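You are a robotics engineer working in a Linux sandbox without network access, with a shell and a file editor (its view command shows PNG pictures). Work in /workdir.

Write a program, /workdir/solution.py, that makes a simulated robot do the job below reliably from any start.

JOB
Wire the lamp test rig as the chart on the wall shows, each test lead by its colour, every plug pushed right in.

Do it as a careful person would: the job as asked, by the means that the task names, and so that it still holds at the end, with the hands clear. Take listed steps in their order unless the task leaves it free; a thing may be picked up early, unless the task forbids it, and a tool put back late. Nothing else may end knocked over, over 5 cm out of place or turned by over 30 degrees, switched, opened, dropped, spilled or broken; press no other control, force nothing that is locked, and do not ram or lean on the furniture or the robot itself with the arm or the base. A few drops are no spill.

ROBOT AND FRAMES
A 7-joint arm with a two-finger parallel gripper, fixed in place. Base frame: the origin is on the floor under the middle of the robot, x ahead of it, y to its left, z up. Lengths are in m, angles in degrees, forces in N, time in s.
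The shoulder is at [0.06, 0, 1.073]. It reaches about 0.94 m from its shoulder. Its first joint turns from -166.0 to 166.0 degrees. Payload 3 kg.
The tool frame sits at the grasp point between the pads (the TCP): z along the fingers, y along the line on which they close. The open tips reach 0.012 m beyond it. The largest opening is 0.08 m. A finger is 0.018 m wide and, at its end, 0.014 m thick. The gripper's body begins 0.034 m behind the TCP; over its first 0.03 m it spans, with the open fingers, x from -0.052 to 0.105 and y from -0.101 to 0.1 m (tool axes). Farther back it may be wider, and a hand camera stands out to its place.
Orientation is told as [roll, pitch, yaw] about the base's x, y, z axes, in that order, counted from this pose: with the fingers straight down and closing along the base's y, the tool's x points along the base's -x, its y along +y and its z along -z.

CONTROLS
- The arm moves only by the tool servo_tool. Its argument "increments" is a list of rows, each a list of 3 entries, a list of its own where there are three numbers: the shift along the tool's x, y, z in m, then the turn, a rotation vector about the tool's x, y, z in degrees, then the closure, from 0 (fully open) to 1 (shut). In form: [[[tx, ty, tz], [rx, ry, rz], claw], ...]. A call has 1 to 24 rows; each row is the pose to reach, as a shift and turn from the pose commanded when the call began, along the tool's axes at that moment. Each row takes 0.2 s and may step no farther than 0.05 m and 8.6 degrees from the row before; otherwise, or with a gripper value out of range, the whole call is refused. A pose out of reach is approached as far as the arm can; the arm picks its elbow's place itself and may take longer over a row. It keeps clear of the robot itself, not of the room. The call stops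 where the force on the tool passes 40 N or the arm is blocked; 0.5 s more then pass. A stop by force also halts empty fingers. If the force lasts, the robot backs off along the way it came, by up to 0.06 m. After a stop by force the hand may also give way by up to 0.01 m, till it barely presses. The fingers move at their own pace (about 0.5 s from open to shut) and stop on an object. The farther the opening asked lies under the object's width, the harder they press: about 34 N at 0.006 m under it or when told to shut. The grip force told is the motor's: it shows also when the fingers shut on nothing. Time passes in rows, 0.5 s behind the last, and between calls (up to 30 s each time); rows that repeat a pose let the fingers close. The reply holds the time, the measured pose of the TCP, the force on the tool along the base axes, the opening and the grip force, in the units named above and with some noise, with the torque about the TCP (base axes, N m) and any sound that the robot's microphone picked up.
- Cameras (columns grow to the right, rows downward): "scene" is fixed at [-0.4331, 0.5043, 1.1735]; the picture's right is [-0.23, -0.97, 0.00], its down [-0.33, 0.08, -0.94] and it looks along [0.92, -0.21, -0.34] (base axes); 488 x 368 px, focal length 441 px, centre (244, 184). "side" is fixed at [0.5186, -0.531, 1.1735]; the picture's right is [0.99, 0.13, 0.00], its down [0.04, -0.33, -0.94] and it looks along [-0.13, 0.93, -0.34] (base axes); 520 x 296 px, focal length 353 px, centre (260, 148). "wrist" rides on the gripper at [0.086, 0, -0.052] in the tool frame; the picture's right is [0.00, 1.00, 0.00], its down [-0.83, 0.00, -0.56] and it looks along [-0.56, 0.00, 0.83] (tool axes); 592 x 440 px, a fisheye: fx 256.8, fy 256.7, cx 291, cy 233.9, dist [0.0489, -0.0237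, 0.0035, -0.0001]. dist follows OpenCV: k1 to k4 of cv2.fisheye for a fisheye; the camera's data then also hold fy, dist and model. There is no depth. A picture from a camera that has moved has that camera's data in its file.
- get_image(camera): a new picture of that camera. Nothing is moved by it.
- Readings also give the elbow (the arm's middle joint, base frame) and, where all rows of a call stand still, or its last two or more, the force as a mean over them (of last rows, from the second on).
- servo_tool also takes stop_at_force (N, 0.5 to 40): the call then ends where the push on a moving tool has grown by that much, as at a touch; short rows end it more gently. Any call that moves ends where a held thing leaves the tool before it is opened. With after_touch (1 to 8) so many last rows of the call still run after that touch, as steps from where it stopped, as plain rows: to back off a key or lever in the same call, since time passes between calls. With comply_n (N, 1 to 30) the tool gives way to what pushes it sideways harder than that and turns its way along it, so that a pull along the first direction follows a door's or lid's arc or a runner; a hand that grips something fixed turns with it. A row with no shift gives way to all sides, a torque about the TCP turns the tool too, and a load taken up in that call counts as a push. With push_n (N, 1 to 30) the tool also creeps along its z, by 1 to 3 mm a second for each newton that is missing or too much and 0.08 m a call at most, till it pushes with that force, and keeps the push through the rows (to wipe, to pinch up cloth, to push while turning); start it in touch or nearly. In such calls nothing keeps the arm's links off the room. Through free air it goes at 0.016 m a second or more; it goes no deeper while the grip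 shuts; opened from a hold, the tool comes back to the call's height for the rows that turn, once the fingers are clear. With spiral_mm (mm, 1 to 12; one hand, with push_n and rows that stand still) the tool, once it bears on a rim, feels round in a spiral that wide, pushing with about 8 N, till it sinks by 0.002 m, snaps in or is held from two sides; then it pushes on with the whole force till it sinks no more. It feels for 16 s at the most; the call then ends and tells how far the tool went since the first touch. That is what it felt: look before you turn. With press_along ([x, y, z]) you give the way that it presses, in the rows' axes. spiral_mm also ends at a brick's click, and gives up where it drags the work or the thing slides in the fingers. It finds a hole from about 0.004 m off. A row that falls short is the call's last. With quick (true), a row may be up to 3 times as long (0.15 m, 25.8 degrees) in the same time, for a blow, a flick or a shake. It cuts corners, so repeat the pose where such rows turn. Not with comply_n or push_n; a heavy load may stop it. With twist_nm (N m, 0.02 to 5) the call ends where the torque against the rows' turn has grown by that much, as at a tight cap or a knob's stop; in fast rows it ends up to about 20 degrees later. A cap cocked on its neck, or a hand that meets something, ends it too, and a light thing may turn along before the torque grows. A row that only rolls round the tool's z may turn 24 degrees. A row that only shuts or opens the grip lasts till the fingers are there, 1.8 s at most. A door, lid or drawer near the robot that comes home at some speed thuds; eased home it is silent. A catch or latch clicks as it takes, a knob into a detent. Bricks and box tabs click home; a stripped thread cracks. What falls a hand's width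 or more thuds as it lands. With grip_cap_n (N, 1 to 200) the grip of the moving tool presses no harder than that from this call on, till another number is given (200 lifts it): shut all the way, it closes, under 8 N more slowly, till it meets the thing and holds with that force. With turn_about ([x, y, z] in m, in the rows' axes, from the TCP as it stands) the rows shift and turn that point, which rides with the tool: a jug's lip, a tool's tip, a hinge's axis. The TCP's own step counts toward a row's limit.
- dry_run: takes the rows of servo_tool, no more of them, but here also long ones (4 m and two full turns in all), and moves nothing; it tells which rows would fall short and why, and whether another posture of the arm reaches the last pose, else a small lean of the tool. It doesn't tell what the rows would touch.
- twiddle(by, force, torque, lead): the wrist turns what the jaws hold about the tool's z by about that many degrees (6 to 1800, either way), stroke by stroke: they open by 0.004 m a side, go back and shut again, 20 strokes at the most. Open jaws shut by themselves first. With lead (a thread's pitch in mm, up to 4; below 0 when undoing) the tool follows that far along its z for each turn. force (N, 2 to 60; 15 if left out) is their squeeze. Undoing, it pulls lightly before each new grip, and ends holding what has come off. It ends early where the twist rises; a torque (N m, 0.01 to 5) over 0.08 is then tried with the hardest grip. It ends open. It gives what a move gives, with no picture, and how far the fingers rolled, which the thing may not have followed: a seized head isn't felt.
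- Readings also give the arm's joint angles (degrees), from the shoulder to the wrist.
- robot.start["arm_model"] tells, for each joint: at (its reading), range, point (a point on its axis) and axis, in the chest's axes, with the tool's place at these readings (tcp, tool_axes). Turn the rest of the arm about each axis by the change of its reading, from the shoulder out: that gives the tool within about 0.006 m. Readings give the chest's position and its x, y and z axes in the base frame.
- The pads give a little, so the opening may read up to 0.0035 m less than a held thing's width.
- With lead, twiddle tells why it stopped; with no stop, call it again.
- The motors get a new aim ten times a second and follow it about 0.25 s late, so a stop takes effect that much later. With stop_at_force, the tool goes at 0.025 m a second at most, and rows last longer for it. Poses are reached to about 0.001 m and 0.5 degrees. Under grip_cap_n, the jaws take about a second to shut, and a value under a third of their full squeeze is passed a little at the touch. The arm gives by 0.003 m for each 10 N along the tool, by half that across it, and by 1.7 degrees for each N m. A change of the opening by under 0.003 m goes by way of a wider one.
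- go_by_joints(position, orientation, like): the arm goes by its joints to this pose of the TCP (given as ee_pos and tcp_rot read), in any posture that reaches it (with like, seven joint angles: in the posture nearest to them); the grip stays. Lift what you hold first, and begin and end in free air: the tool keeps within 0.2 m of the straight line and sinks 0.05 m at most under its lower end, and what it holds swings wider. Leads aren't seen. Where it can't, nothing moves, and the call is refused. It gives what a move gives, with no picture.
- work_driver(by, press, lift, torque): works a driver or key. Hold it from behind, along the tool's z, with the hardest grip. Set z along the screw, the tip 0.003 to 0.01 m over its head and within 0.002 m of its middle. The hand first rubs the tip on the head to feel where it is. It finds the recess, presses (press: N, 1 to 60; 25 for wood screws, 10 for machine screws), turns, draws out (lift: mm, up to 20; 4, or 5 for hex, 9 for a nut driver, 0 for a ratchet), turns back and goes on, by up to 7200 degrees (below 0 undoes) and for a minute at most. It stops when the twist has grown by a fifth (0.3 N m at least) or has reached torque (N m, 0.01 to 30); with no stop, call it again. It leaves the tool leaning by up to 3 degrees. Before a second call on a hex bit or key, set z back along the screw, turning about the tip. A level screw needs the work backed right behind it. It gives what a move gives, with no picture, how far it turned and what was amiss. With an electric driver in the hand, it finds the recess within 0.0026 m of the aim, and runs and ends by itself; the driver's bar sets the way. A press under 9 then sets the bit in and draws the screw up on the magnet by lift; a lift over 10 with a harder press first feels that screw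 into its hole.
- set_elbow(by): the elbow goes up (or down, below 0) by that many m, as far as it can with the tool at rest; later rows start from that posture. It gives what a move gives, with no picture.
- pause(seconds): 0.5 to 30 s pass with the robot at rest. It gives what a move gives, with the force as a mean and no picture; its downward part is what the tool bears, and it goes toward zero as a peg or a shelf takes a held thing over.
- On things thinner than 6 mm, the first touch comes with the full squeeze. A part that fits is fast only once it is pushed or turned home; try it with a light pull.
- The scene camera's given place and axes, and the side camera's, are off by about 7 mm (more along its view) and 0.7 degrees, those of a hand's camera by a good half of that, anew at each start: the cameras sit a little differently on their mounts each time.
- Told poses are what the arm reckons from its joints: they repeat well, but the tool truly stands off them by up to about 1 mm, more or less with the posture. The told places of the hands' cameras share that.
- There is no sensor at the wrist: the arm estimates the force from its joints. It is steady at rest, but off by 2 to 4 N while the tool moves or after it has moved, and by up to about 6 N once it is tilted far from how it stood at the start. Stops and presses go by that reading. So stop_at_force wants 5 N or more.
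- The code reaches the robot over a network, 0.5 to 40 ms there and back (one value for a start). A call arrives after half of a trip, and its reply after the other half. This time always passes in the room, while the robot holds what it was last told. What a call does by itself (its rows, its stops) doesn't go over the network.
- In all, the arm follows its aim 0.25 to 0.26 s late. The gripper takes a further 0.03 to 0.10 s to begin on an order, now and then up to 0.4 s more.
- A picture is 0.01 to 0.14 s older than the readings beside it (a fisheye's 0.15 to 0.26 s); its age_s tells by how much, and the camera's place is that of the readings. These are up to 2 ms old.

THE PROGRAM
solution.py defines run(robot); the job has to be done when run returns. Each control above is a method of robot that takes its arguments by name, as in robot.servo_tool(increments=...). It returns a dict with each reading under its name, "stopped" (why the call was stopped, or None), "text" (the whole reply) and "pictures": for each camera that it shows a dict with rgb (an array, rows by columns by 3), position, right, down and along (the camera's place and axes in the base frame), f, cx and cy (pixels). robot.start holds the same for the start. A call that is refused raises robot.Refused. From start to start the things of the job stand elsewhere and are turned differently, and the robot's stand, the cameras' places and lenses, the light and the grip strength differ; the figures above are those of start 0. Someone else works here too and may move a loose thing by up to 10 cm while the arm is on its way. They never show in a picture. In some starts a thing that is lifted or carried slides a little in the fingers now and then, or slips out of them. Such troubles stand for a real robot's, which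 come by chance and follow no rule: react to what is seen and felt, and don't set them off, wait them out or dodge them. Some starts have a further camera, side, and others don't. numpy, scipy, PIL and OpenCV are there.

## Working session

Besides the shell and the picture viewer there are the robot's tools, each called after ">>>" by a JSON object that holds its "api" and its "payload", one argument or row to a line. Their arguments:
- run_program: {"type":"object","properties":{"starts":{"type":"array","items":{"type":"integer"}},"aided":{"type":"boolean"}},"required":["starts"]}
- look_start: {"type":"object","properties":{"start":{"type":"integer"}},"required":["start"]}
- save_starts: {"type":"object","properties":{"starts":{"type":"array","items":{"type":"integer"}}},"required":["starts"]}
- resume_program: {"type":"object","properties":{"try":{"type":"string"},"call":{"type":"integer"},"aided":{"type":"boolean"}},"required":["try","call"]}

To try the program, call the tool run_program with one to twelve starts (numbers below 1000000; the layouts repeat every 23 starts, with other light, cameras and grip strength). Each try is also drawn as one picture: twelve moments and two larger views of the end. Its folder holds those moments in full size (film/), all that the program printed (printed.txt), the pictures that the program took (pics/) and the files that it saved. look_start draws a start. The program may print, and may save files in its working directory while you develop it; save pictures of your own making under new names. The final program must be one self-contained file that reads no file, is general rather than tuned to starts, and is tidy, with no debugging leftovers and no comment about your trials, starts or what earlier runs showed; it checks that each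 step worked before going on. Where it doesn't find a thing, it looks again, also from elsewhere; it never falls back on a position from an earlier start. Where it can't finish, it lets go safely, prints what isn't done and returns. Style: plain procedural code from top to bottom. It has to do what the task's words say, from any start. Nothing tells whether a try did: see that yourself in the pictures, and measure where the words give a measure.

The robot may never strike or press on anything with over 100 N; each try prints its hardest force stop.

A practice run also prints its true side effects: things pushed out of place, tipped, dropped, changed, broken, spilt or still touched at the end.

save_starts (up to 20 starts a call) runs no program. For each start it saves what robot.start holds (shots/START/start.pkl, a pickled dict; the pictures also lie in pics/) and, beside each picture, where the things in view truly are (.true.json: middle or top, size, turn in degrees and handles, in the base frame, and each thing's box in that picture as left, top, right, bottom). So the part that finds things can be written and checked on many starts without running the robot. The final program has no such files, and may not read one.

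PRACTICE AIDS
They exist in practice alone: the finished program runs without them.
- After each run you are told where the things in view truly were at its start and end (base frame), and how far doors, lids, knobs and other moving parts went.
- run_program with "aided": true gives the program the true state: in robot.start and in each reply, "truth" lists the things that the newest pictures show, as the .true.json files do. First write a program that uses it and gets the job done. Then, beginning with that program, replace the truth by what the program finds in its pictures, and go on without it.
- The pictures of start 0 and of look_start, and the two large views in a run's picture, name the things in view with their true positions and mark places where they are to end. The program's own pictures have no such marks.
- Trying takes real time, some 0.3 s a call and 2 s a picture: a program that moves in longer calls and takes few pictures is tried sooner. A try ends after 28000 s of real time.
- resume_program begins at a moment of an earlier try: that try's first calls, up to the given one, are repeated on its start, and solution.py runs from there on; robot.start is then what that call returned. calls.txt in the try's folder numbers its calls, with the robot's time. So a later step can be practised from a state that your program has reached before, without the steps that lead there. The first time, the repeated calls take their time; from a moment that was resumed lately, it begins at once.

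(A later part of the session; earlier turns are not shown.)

>>> {"api": "run_program", "payload": {
  "starts": [24,25,26,27,28,29,30,31],
  "aided": true
}}

```text
start 24: the program crashed; ended at 248 s after 195 calls; force stops 1, the hardest at 53 N; side effects: none; picture: runs/014_start24/film.png
truly, at the start (base frame, m): red test lead middle [0.176, 0.368, 0.743]; red test plug middle [0.214, 0.483, 0.747], turned -43.0 degrees; red test plug middle [0.289, 0.419, 0.747], turned -43.0 degrees; black test lead middle [0.24, 0.421, 0.742]; black test plug middle [0.268, 0.567, 0.746], turned -46.0 degrees; black test plug middle [0.387, 0.446, 0.746], turned -46.0 degrees; yellow test lead middle [0.335, 0.283, 0.742]; yellow test plug middle [0.44, 0.345, 0.746], turned -84.0 degrees; yellow test plug middle [0.451, 0.246, 0.746], turned -84.0 degrees; blue test lead middle [0.589, 0.084, 0.742]; blue test plug middle [0.629, 0.2, 0.746], turned -43.0 degrees; blue test plug middle [0.702, 0.131, 0.746], turned -43.0 degrees
truly, at the end (base frame, m): red test lead middle [0.18, 0.371, 0.744]; red test plug middle [0.226, 0.485, 0.747], turned -43.0 degrees; red test plug middle [0.289, 0.419, 0.747], turned -43.0 degrees; black test lead middle [0.257, 0.432, 0.751]; black test plug middle [0.302, 0.585, 0.788], turned -45.0 degrees; black test plug middle [0.388, 0.445, 0.746], turned -46.0 degrees; yellow test lead middle [0.352, 0.318, 0.756]; yellow test plug middle [0.448, 0.438, 0.788], turned -45.0 degrees; yellow test plug middle [0.452, 0.243, 0.746], turned -87.0 degrees; blue test lead middle [0.568, 0.179, 0.758]; blue test plug middle [0.633, 0.238, 0.746], turned -84.0 degrees; blue test plug middle [0.657, 0.229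, 0.788], turned -45.0 degrees
Traceback (most recent call last):
  File "solution.py", line 1129, in run
    wire_up(job)
    ~~~~~~~^^^^^
  File "solution.py", line 1113, in wire_up
    fruitless = 0 if next_step(job, bench_map(job, look(job))) else fruitless + 1
                     ~~~~~~~~~^^^^^^^^^^^^^^^^^^^^^^^^^^^^^^^^
  File "solution.py", line 1093, in next_step
    wire_plug(job, plug, k, grasp)
    ~~~~~~~~~^^^^^^^^^^^^^^^^^^^^^
  File "solution.py", line 999, in wire_plug
    check_socket(job, k, plug.colour, outcome)
    ~~~~~~~~~~~~^^^^^^^^^^^^^^^^^^^^^^^^^^^^^^
  File "solution.py", line 973, in check_socket
    gap = measure_gap(job, look(job), k, colour)
  File "solution.py", line 662, in measure_gap
    body = np.percentile((core - beside)[(back > gap + 0.006) & (back < gap + 0.03)], 20)
IndexError: index -1 is out of bounds for axis 0 with size 0

start 25: the program ran to its end; ended at 465 s after 371 calls; force stops 0; side effects: none; picture: runs/014_start25/film.png
truly, at the start (base frame, m): red test lead middle [0.261, 0.446, 0.742]; red test plug middle [0.32, 0.553, 0.746], turned -53.0 degrees; red test plug middle [0.38, 0.473, 0.746], turned -53.0 degrees; black test lead middle [0.405, 0.232, 0.742]; black test plug middle [0.414, 0.38, 0.746], turned -38.0 degrees; black test plug middle [0.547, 0.275, 0.746], turned -38.0 degrees; yellow test lead middle [0.573, 0.08, 0.742]; yellow test plug middle [0.554, 0.201, 0.746], turned -15.0 degrees; yellow test plug middle [0.651, 0.175, 0.746], turned -15.0 degrees; blue test lead middle [0.595, -0.058, 0.735]; blue test plug middle [0.604, 0.064, 0.747], turned -28.0 degrees; blue test plug middle [0.69, 0.016, 0.746], turned -29.0 degrees
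truly, at the end (base frame, m): red test lead middle [0.392, 0.455, 0.827]; red test plug middle [0.401, 0.556, 0.788], turned -45.0 degrees; red test plug middle [0.516, 0.441, 0.788], turned -45.0 degrees; black test lead middle [0.48, 0.341, 0.76]; black test plug middle [0.443, 0.514, 0.788], turned -44.0 degrees; black test plug middle [0.654, 0.303, 0.788], turned -45.0 degrees; yellow test lead middle [0.566, 0.241, 0.764]; yellow test plug middle [0.59, 0.368, 0.788], turned -46.0 degrees; yellow test plug middle [0.691, 0.267, 0.788], turned -45.0 degrees; blue test lead middle [0.688, 0.116, 0.765]; blue test plug middle [0.728, 0.23, 0.788], turned -45.0 degrees; blue test plug middle [0.798, 0.159, 0.788], turned -45.0 degrees
plugged 8 picks 8 frees 0 helds 9 gaps 17 short 0 outcomes phhhhhhh

start 26: the program ran to its end; ended at 450 s after 366 calls; force stops 0; side effects: none; picture: runs/014_start26/film.png
truly, at the start (base frame, m): red test lead middle [0.225, 0.374, 0.743]; red test plug middle [0.317, 0.451, 0.747], turned -71.0 degrees; red test plug middle [0.345, 0.369, 0.747], turned -71.0 degrees; black test lead middle [0.298, 0.385, 0.742]; black test plug middle [0.371, 0.512, 0.746], turned -67.0 degrees; black test plug middle [0.447, 0.359, 0.746], turned -65.0 degrees; yellow test lead middle [0.517, 0.155, 0.742]; yellow test plug middle [0.53, 0.276, 0.746], turned -30.0 degrees; yellow test plug middle [0.616, 0.225, 0.746], turned -30.0 degrees; blue test lead middle [0.611, -0.004, 0.742]; blue test plug middle [0.63, 0.116, 0.746], turned -33.0 degrees; blue test plug middle [0.713, 0.062, 0.746], turned -33.0 degrees
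truly, at the end (base frame, m): red test lead middle [0.349, 0.462, 0.764]; red test plug middle [0.366, 0.592, 0.788], turned -45.0 degrees; red test plug middle [0.481, 0.477, 0.788], turned -45.0 degrees; black test lead middle [0.443, 0.375, 0.764]; black test plug middle [0.408, 0.549, 0.788], turned -45.0 degrees; black test plug middle [0.619, 0.339, 0.788], turned -45.0 degrees; yellow test lead middle [0.531, 0.277, 0.763]; yellow test plug middle [0.554, 0.403, 0.788], turned -45.0 degrees; yellow test plug middle [0.655, 0.302, 0.788], turned -45.0 degrees; blue test lead middle [0.652, 0.152, 0.764]; blue test plug middle [0.692, 0.265, 0.788], turned -46.0 degrees; blue test plug middle [0.763, 0.194, 0.788], turned -45.0 degrees
plugged 8 picks 8 frees 0 helds 8 gaps 18 short 0 outcomes phhphhhh

start 27: the program ran to its end; ended at 434 s after 359 calls; force stops 0; side effects: none; picture: runs/014_start27/film.png
truly, at the start (base frame, m): red test lead middle [0.186, 0.537, 0.741]; red test plug middle [0.254, 0.638, 0.746], turned -58.0 degrees; red test plug middle [0.307, 0.555, 0.746], turned -58.0 degrees; black test lead middle [0.368, 0.457, 0.742]; black test plug middle [0.377, 0.605, 0.746], turned -38.0 degrees; black test plug middle [0.511, 0.5, 0.746], turned -38.0 degrees; yellow test lead middle [0.464, 0.27, 0.742]; yellow test plug middle [0.485, 0.391, 0.746], turned -34.0 degrees; yellow test plug middle [0.568, 0.335, 0.746], turned -34.0 degrees; blue test lead middle [0.676, 0.193, 0.742]; blue test plug middle [0.702, 0.312, 0.746], turned -37.0 degrees; blue test plug middle [0.782, 0.253, 0.746], turned -37.0 degrees
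truly, at the end (base frame, m): red test lead middle [0.351, 0.601, 0.764]; red test plug middle [0.366, 0.733, 0.788], turned -45.0 degrees; red test plug middle [0.481, 0.618, 0.788], turned -45.0 degrees; black test lead middle [0.445, 0.518, 0.76]; black test plug middle [0.408, 0.691, 0.788], turned -45.0 degrees; black test plug middle [0.619, 0.48, 0.788], turned -45.0 degrees; yellow test lead middle [0.531, 0.418, 0.764]; yellow test plug middle [0.554, 0.544, 0.788], turned -45.0 degrees; yellow test plug middle [0.655, 0.443, 0.788], turned -45.0 degrees; blue test lead middle [0.65, 0.296, 0.764]; blue test plug middle [0.692, 0.407, 0.788], turned -45.0 degrees; blue test plug middle [0.763, 0.336, 0.788], turned -44.0 degrees
plugged 8 picks 8 frees 0 helds 8 gaps 18 short 0 outcomes hhphhhhp

start 28: the program ran to its end; ended at 617 s after 502 calls; force stops 0; side effects: none; picture: runs/014_start28/film.png
truly, at the start (base frame, m): red test lead middle [0.13, 0.498, 0.742]; red test plug middle [0.207, 0.593, 0.746], turned -63.0 degrees; red test plug middle [0.252, 0.504, 0.746], turned -63.0 degrees; black test lead middle [0.277, 0.305, 0.742]; black test plug middle [0.325, 0.446, 0.746], turned -53.0 degrees; black test plug middle [0.427, 0.309, 0.746], turned -54.0 degrees; yellow test lead middle [0.394, 0.207, 0.743]; yellow test plug middle [0.366, 0.332, 0.747], turned -10.0 degrees; yellow test plug middle [0.479, 0.298, 0.746], turned -18.0 degrees; blue test lead middle [0.537, 0.096, 0.742]; blue test plug middle [0.508, 0.214, 0.746], turned -10.0 degrees; blue test plug middle [0.606, 0.197, 0.746], turned -10.0 degrees
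truly, at the end (base frame, m): red test lead middle [0.28, 0.459, 0.764]; red test plug middle [0.295, 0.592, 0.788], turned -45.0 degrees; red test plug middle [0.41, 0.477, 0.788], turned -45.0 degrees; black test lead middle [0.373, 0.377, 0.759]; black test plug middle [0.337, 0.549, 0.788], turned -45.0 degrees; black test plug middle [0.548, 0.339, 0.788], turned -45.0 degrees; yellow test lead middle [0.46, 0.278, 0.764]; yellow test plug middle [0.484, 0.403, 0.788], turned -45.0 degrees; yellow test plug middle [0.585, 0.302, 0.788], turned -45.0 degrees; blue test lead middle [0.582, 0.152, 0.764]; blue test plug middle [0.621, 0.265, 0.788], turned -46.0 degrees; blue test plug middle [0.692, 0.194, 0.788], turned -45.0 degrees
plugged 8 picks 9 frees 1 helds 15 gaps 19 short 0 outcomes hdphhhpph

start 29: the program ran to its end; ended at 648 s after 536 calls; force stops 3, the hardest at 51 N; side effects: none; picture: runs/014_start29/film.png
truly, at the start (base frame, m): red test lead middle [0.327, 0.39, 0.742]; red test plug middle [0.419, 0.47, 0.746], turned -73.0 degrees; red test plug middle [0.448, 0.375, 0.746], turned -73.0 degrees; black test lead middle [0.471, 0.24, 0.742]; black test plug middle [0.528, 0.377, 0.746], turned -57.0 degrees; black test plug middle [0.62, 0.234, 0.746], turned -57.0 degrees; yellow test lead middle [0.376, 0.215, 0.742]; yellow test plug middle [0.469, 0.294, 0.747], turned -73.0 degrees; yellow test plug middle [0.497, 0.199, 0.747], turned -74.0 degrees; blue test lead middle [0.566, 0.033, 0.742]; blue test plug middle [0.608, 0.148, 0.746], turned -44.0 degrees; blue test plug middle [0.679, 0.079, 0.746], turned -44.0 degrees
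truly, at the end (base frame, m): red test lead middle [0.384, 0.426, 0.763]; red test plug middle [0.401, 0.556, 0.788], turned -45.0 degrees; red test plug middle [0.516, 0.441, 0.788], turned -45.0 degrees; black test lead middle [0.493, 0.341, 0.787]; black test plug middle [0.443, 0.514, 0.788], turned -45.0 degrees; black test plug middle [0.654, 0.303, 0.788], turned -45.0 degrees; yellow test lead middle [0.628, 0.284, 0.798]; yellow test plug middle [0.59, 0.368, 0.788], turned -45.0 degrees; yellow test plug middle [0.691, 0.266, 0.788], turned -45.0 degrees; blue test lead middle [0.688, 0.116, 0.765]; blue test plug middle [0.728, 0.23, 0.788], turned -45.0 degrees; blue test plug middle [0.798, 0.159, 0.788], turned -45.0 degrees
plugged 8 picks 11 frees 0 helds 14 gaps 29 short 3 outcomes hphphhddphp

start 30: the program ran to its end; ended at 459 s after 371 calls; force stops 0; side effects: none; picture: runs/014_start30/film.png
truly, at the start (base frame, m): red test lead middle [0.306, 0.532, 0.742]; red test plug middle [0.353, 0.645, 0.746], turned -46.0 degrees; red test plug middle [0.422, 0.572, 0.746], turned -46.0 degrees; black test lead middle [0.42, 0.41, 0.742]; black test plug middle [0.5, 0.536, 0.746], turned -68.0 degrees; black test plug middle [0.565, 0.379, 0.746], turned -68.0 degrees; yellow test lead middle [0.55, 0.251, 0.742]; yellow test plug middle [0.618, 0.353, 0.746], turned -58.0 degrees; yellow test plug middle [0.671, 0.268, 0.746], turned -58.0 degrees; blue test lead middle [0.679, 0.196, 0.742]; blue test plug middle [0.769, 0.279, 0.746], turned -71.0 degrees; blue test plug middle [0.801, 0.185, 0.746], turned -71.0 degrees
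truly, at the end (base frame, m): red test lead middle [0.419, 0.533, 0.764]; red test plug middle [0.436, 0.662, 0.788], turned -45.0 degrees; red test plug middle [0.551, 0.547, 0.788], turned -45.0 degrees; black test lead middle [0.529, 0.449, 0.789]; black test plug middle [0.479, 0.62, 0.788], turned -45.0 degrees; black test plug middle [0.689, 0.409, 0.788], turned -43.0 degrees; yellow test lead middle [0.602, 0.347, 0.764]; yellow test plug middle [0.625, 0.474, 0.788], turned -45.0 degrees; yellow test plug middle [0.726, 0.373, 0.788], turned -45.0 degrees; blue test lead middle [0.72, 0.226, 0.764]; blue test plug middle [0.763, 0.336, 0.788], turned -45.0 degrees; blue test plug middle [0.834, 0.265, 0.788], turned -44.0 degrees
plugged 8 picks 8 frees 1 helds 8 gaps 18 short 4 outcomes phhhhphh

start 31: the program ran to its end; ended at 560 s after 447 calls; force stops 0; side effects: none; picture: runs/014_start31/film.png
truly, at the start (base frame, m): red test lead middle [0.281, 0.415, 0.743]; red test plug middle [0.378, 0.49, 0.746], turned -76.0 degrees; red test plug middle [0.401, 0.393, 0.747], turned -78.0 degrees; black test lead middle [0.41, 0.315, 0.742]; black test plug middle [0.443, 0.46, 0.746], turned -48.0 degrees; black test plug middle [0.557, 0.334, 0.746], turned -48.0 degrees; yellow test lead middle [0.481, 0.152, 0.742]; yellow test plug middle [0.551, 0.253, 0.746], turned -59.0 degrees; yellow test plug middle [0.603, 0.167, 0.746], turned -58.0 degrees; blue test lead middle [0.58, 0.125, 0.743]; blue test plug middle [0.676, 0.201, 0.746], turned -76.0 degrees; blue test plug middle [0.701, 0.104, 0.746], turned -76.0 degrees
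truly, at the end (base frame, m): red test lead middle [0.348, 0.462, 0.765]; red test plug middle [0.366, 0.592, 0.788], turned -45.0 degrees; red test plug middle [0.481, 0.477, 0.788], turned -45.0 degrees; black test lead middle [0.452, 0.373, 0.765]; black test plug middle [0.408, 0.549, 0.788], turned -44.0 degrees; black test plug middle [0.619, 0.339, 0.788], turned -45.0 degrees; yellow test lead middle [0.529, 0.279, 0.763]; yellow test plug middle [0.554, 0.403, 0.788], turned -45.0 degrees; yellow test plug middle [0.655, 0.302, 0.788], turned -45.0 degrees; blue test lead middle [0.655, 0.223, 0.796]; blue test plug middle [0.692, 0.265, 0.788], turned -45.0 degrees; blue test plug middle [0.763, 0.194, 0.788], turned -45.0 degrees
plugged 8 picks 9 frees 2 helds 10 gaps 19 short 2 outcomes hhphhhpdh
```

```bash
cd /workdir && ls && ls src dev runs && wc -l src/* && cat build.sh
```

```text
build.sh
dev
pics
runs
shots
solution.py
src
start0
view
dev:
base.py
cam.py
common.py
debug.py
ed.py
exp1.py
exp2.py
exp3.py
exp4.py
gaptest.py
heldtest.py
lib.py
neartest.py
over.pkl
over.py
show.sh
src_v1
src_v2
tile.py

runs:
003_start18
004_start0
005_start1
005_start16
005_start17
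005_start2
005_start21
005_start22
005_start3
005_start4
005_start5
005_start6
005_start7
005_start8
006_start0
007_start0
008_start0
009_start0
010_start0
010_start16
011_start0
012_start0
012_start16
013_start0
013_start16
014_start24
014_start25
014_start26
014_start27
014_start28
014_start29
014_start30
014_start31

src:
00_head.py
10_geom.py
20_move.py
25_clear.py
30_rig.py
33_chart.py
35_calib.py
40_plugs.py
50_survey.py
60_pick.py
70_insert.py
80_free.py
90_main.py
   44 src/00_head.py
  101 src/10_geom.py
   88 src/20_move.py
   77 src/25_clear.py
   65 src/30_rig.py
   38 src/33_chart.py
   27 src/35_calib.py
  227 src/40_plugs.py
  107 src/50_survey.py
  113 src/60_pick.py
  114 src/70_insert.py
   54 src/80_free.py
   82 src/90_main.py
 1137 total
#!/bin/bash
cd /workdir
if [ "$1" = final ]; then cat src/[0-9]*.py | grep -v '#DEBUG' > solution.py; else cat src/[0-9]*.py dev/debug.py $1 > solution.py; fi
python3 -c "import ast;ast.parse(open('/workdir/solution.py').read())"
```

```bash
cd /workdir && cat src/00_head* src/10_geom* src/20_move* src/25_clear*
```

```text
"""Wire the lamp test rig as the wall chart shows.

The hand camera finds the row of sockets, reads the chart and is calibrated on the sockets.
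Each plug is then picked off the bench, measured in the fingers, pushed into its socket and checked.
"""
from itertools import combinations, product
from types import SimpleNamespace

import cv2
import numpy as np
from scipy.optimize import least_squares
from scipy.spatial.transform import Rotation

UP = np.array([0.0, 0.0, 1.0])
FINGERS_DOWN = np.diag([-1.0, 1.0, -1.0])
COLOURS = ("red", "black", "yellow", "blue")

# The sockets from left to right: name, ring colour, distance along the row of instruments.
SOCKETS = [("SUPPLY +", "red", 0.0), ("SUPPLY -", "black", 0.060),
           ("METER A", "red", 0.163), ("METER V", "red", 0.215), ("METER COM", "black", 0.267),
           ("LAMP -", "black", 0.358), ("LAMP +", "red", 0.410), ("LAMP SENSOR", "blue", 0.462),
           ("LUX IN", "blue", 0.562), ("LUX OUT", "yellow", 0.618)]
ROW = np.array([s[2] for s in SOCKETS])
RING_RADIUS = 0.0095
SOCKET_HEIGHT = 0.048
WALL_DISTANCE = 0.17

# The instruments as boxes in the rig's frame: left, right, front, back, top.
INSTRUMENTS = [(-0.042, 0.102, 0.0, 0.15, 0.125), (0.128, 0.302, 0.0, 0.15, 0.115),
               (0.323, 0.497, 0.0, 0.15, 0.100), (0.380, 0.440, 0.03, 0.15, 0.150),
               (0.528, 0.652, 0.0, 0.15, 0.115), (-1.0, 2.0, 0.15, 0.5, 2.0)]

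BODY_LENGTH, BODY_RADIUS, PIN_LENGTH, BOOT_LENGTH = 0.032, 0.0065, 0.016, 0.011
CABLE_WIDTH, HELD_OPENING = 0.004, 0.0115

# The map of the bench top, in the rig's frame.
CELL = 0.001
MAP_ALONG = np.arange(-0.157, 0.817, CELL)
MAP_TOWARDS = np.arange(-0.276, 0.08, CELL)

TRAVEL_HEIGHT, HOVER_HEIGHT = 0.08, 0.065
OVERVIEWS = [(0.31, -0.13, 0.25), (0.08, -0.10, 0.20), (0.54, -0.10, 0.20), (0.31, -0.08, 0.19), (0.31, -0.22, 0.25)]


# ---------------------------------------------------------------- geometry and cameras

def unit(v):
    return v / np.linalg.norm(v, axis=-1, keepdims=True)


def level(heading):
    """The level direction with this heading (degrees)."""
    return np.array([np.cos(np.radians(heading)), np.sin(np.radians(heading)), 0.0])


def heading_of(v):
    return np.degrees(np.arctan2(v[1], v[0]))


def wrap(angle):
    return (angle + 180.0) % 360.0 - 180.0


def hand_axes(heading, tilt):
    """Tool axes with the fingers leaning towards the heading and the camera trailing."""
    t = np.radians(tilt)
    z = np.sin(t) * level(heading) - np.cos(t) * UP
    x = -np.cos(t) * level(heading) - np.sin(t) * UP
    return np.column_stack([x, np.cross(z, x), z])


def make_view(picture, mount=np.zeros(6)):
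    """A picture with its camera's pose, corrected by a shift and a turn on the camera's mount."""
    axes = np.column_stack([picture["right"], picture["down"], picture["along"]])
    return SimpleNamespace(
        picture=picture, rgb=picture["rgb"], dist=picture.get("dist"),
        focal=np.array([picture["f"], picture.get("fy", picture["f"])]),
        centre=np.array([picture["cx"], picture["cy"]]),
        origin=np.asarray(picture["position"]) + axes @ mount[:3],
        axes=axes @ Rotation.from_rotvec(mount[3:]).as_matrix())


def fisheye_gain(view, angle):
    return 1.0 + sum(k * angle ** (2 * i + 2) for i, k in enumerate(view.dist))


def project(view, points):
    q = (np.asarray(points) - view.origin) @ view.axes
    if view.dist is None:
        scale = 1.0 / np.maximum(q[..., 2], 1e-6)
    else:
        off_axis = np.maximum(np.hypot(q[..., 0], q[..., 1]), 1e-9)
        angle = np.minimum(np.arctan2(off_axis, q[..., 2]), 1.6)
        scale = angle * fisheye_gain(view, angle) / off_axis
    return view.centre + view.focal * q[..., :2] * scale[..., None]


def rays(view, pixels):
    xy = (np.asarray(pixels, float) - view.centre) / view.focal
    radius = np.maximum(np.linalg.norm(xy, axis=-1, keepdims=True), 1e-9)
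    angle = np.arctan(radius)
    if view.dist is not None:
        for _ in range(8):
            angle = radius / fisheye_gain(view, angle)
    return np.concatenate([xy / radius * np.sin(angle), np.cos(angle)], axis=-1) @ view.axes.T


def on_plane(view, pixels, point, normal):
    """Where the rays of these pixels meet a plane."""
    d = rays(view, pixels)
    return view.origin + d * ((point - view.origin) @ normal / (d @ normal))[..., None]


def triangulate(sightings):
    """The point nearest to the rays of (view, pixel) pairs."""
    across = [np.eye(3) - np.outer(d, d) for d in (rays(v, px) for v, px in sightings)]
    return np.linalg.solve(sum(across), sum(m @ v.origin for m, (v, _) in zip(across, sightings)))


def sample(view, points, image=None):
    """The picture's values at an array (rows, columns, 3) of points in space."""
    px = project(view, points).astype(np.float32)
    image = view.rgb if image is None else image
    return cv2.remap(image.astype(np.float32), px[..., 0], px[..., 1], cv2.INTER_LINEAR)


def plane_grid(origin, across, down, columns, rows):
    return origin + columns[None, :, None] * across + rows[:, None, None] * down


def colour_masks(rgb):
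    """Which pixels are clearly red, yellow or blue."""
    r, g, b = np.moveaxis(rgb.astype(np.float32) + 4.0, -1, 0)
    return {"red": (r > 1.55 * g) & (r > 1.55 * b) & (g - b < 0.3 * (r - b)) & (r > 50),
            "yellow": (g > 1.65 * b) & (g > 0.72 * r) & (g < 1.15 * r) & (r > 70),
            "blue": (b > 1.45 * r) & (b > 1.15 * g) & (b > 50)}


def blobs(mask, smallest, largest=np.inf):
    """Centres of the patches of a mask, the biggest first."""
    _, _, stats, centres = cv2.connectedComponentsWithStats(mask.astype(np.uint8))
    order = 1 + np.argsort(-stats[1:, cv2.CC_STAT_AREA])
    return [centres[k] for k in order if smallest <= stats[k, cv2.CC_STAT_AREA] <= largest]


# ---------------------------------------------------------------- moving

def tcp(job):
    return np.array(job.reading["ee_pos"])


def tool_axes(job):
    return Rotation.from_euler("xyz", job.reading["tcp_rot"], degrees=True).as_matrix() @ FINGERS_DOWN


def force(job):
    return np.array(job.reading["contact_force"])


def servo(job, rows, **options):
    job.reading = job.robot.servo_tool(increments=rows, **options)
    if job.reading["stopped"]: log('   STOP', job.reading["stopped"][:70], to_rig(job, tcp(job)).round(3) if hasattr(job, 'corner') else tcp(job))  #DEBUG
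    return not job.reading["stopped"]


def row_towards(job, position, axes):
    """The shift and turn, in the tool's axes, from where the tool is to a pose."""
    now = tool_axes(job)
    return now.T @ (position - tcp(job)), Rotation.from_matrix(now.T @ axes).as_rotvec(degrees=True)


def is_at(job, position, axes, distance=0.004, angle=3.0):
    shift, turn = row_towards(job, position, axes)
    return np.linalg.norm(shift) < distance and np.linalg.norm(turn) < angle


def move(job, position, axes=None, step=0.03, rest=0, **options):
    """Go in a straight line; False if the arm was stopped or can't get there."""
    axes = tool_axes(job) if axes is None else axes
    for _ in range(8):
        start = tcp(job), tool_axes(job)
        shift, turn = row_towards(job, position, axes)
        count = max(1, int(np.ceil(max(np.linalg.norm(shift) / step, np.linalg.norm(turn) / 6.0))))
        parts = np.minimum(np.arange(1, count + rest + 1) / count, 1.0)[:24]
        if not servo(job, [[list(shift * s), list(turn * s), job.claw] for s in parts], **options):
            return False
        if is_at(job, position, axes):
            return True
        if parts[-1] == 1.0: log('   SHORT', [round(np.linalg.norm(e), 3) for e in row_towards(job, position, axes)], job.reading['ee_pos'], job.reading['tcp_rot'], job.reading['joint angles'], [l[:120] for l in job.reading['text'].split('\n') if 'reach' in l])  #DEBUG
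        if is_at(job, *start):
            break
    return False


def settle(job, position, axes, tolerance=0.0003):
    """Take out what is left of the error after a move."""
    for _ in range(3):
        if not is_at(job, position, axes, tolerance, 0.5):
            move(job, position, axes, step=0.01, rest=1)


def straighten_arm(job):
    """Put the elbow back up and a flipped wrist back over, so that the joints have room again. Needs free air."""
    before = job.reading["joint angles"]  #DEBUG
    if abs(job.reading["joint angles"][2]) > 15.0:
        job.reading = job.robot.set_elbow(by=0.4)
    joints, azimuth = job.reading["joint angles"], heading_of(tcp(job))
    if abs(joints[4]) > 90.0 or abs(joints[2]) > 60.0:
        like = [azimuth, 0.0, 0.0, joints[3], 0.0, 50.0, azimuth - job.heading]
        try:
            job.reading = job.robot.go_by_joints(position=job.reading["ee_pos"], orientation=job.reading["tcp_rot"], like=like)
        except job.robot.Refused as refusal:
            print("The arm keeps its posture:", refusal)
    log('   POSTURE', *(np.round(j).astype(int) for j in (before, joints, job.reading['joint angles'])), job.reading['time_s'])  #DEBUG


def aim_opening(job, opening):
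    """Set the opening that the fingers take during the next move."""
    job.claw = float(np.clip(1.0 - opening / 0.08, 0.0, 1.0))


def set_opening(job, opening):
    aim_opening(job, opening)
    servo(job, [[[0, 0, 0], [0, 0, 0], job.claw]] * 2)


def look(job):
    """A picture from the hand camera, once the arm has come to rest."""
    job.reading = job.robot.pause(seconds=0.9)
    log('   joints', np.round(job.reading['joint angles']).astype(int))  #DEBUG
    return make_view(job.robot.get_image(camera="wrist")["pictures"]["wrist"], job.mount)


def to_rig(job, points):
    """Points as (along the row, towards the panels, above the bench), from the foot of the first socket."""
    return (points - job.corner) @ job.frame


def from_rig(job, along, towards, height):
    return job.corner + job.frame @ np.array([along, towards, height])


def box_surface(low, high, spacing=0.008):
    ticks = [np.linspace(a, b, int((b - a) / spacing) + 2) for a, b in zip(low, high)]
    points = np.stack(np.meshgrid(*ticks), axis=-1).reshape(-1, 3)
    return points[np.any(np.isclose(points, low) | np.isclose(points, high), axis=1)]


# The hand in the tool's frame: its body, the block on its leading side, one finger and the camera.
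HAND = np.vstack([box_surface((-0.021, -0.103, -0.06), (0.021, 0.103, -0.034)),
                  box_surface((-0.03, -0.1, -0.13), (0.03, 0.1, -0.06), 0.016),
                  box_surface((-0.052, -0.022, -0.087), (-0.03, 0.022, -0.045))])
FINGER = np.vstack([box_surface((-0.009, 0.0, -0.008), (0.009, 0.014, 0.012)),
                    box_surface((-0.01, 0.004, -0.034), (0.01, 0.026, -0.008))])
CAMERA, CAMERA_RADIUS = np.array([0.086, 0.0, -0.052]), 0.02


def clearance(job, position, axes, opening, skip=None):
    """The least distance from the hand at this pose to the instruments and the plugs in them."""
    finger = FINGER + (0.0, 0.5 * opening, 0.0)
    points = to_rig(job, position + np.vstack([HAND, finger, finger * (1, -1, 1), CAMERA]) @ axes.T)
    boxes = np.array(INSTRUMENTS + [(ROW[k] - BODY_RADIUS, ROW[k] + BODY_RADIUS, -0.04, 0.0, SOCKET_HEIGHT + BODY_RADIUS)
                                    for k in job.plugged if k != skip])
    low = np.column_stack([boxes[:, 0], boxes[:, 2], np.full(len(boxes), -1.0)])
    outside = np.maximum(low[:, None] - points, points - boxes[:, None, [1, 3, 4]])
    distance = np.linalg.norm(np.maximum(outside, 0.0), axis=2) + np.minimum(outside.max(axis=2), 0.0)
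    distance[:, -1] -= CAMERA_RADIUS
    return distance.min()


def line_clearance(job, start, end):
    """The least clearance on the straight way between two (position, axes) poses."""
    turn = Rotation.from_matrix(start[1].T @ end[1]).as_rotvec()
    return min(clearance(job, start[0] + s * (end[0] - start[0]), start[1] @ Rotation.from_rotvec(s * turn).as_matrix(),
                         job.reading["opening"]) for s in np.linspace(0.08, 0.92, 12))


def travel(job, position, axes, **options):
    """Go to a pose above the leads, swinging out from the panels where the straight way is too close."""
    start, end = (tcp(job), tool_axes(job)), (position, axes)
    for out in np.arange(0.0, 0.13, 0.03):
        shift = -out * job.frame[:, 1]
        way = (start[0] + shift, start[1]), (end[0] + shift, end[1])
        if line_clearance(job, *way) > 0.012:
            break
    if out > 0 and not (move(job, *way[0]) and move(job, *way[1])):
        return False
    return move(job, position, axes, **options)


def descend(job, position, axes, slow=0.003):
    """Go straight down, the last part very slowly; False if something was touched on the way."""
    return (move(job, position + slow * UP, axes, step=0.004, stop_at_force=10.0)
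            and move(job, position, axes, step=0.0008, rest=1, stop_at_force=8.0))


def rise(job):
    """Go up to where the fingers pass over the leads, and back from the panels."""
    along, towards, height = to_rig(job, tcp(job))
    if height < TRAVEL_HEIGHT - 0.004:
        back = 0.02 if towards > -0.04 else 0.0
        move(job, from_rig(job, along, towards - back, TRAVEL_HEIGHT + back), step=0.015)


def let_go(job):
    """Open the fingers a little and rise clear."""
    set_opening(job, min(max(0.024, job.reading["opening"] + 0.008), 0.08))
    rise(job)
```

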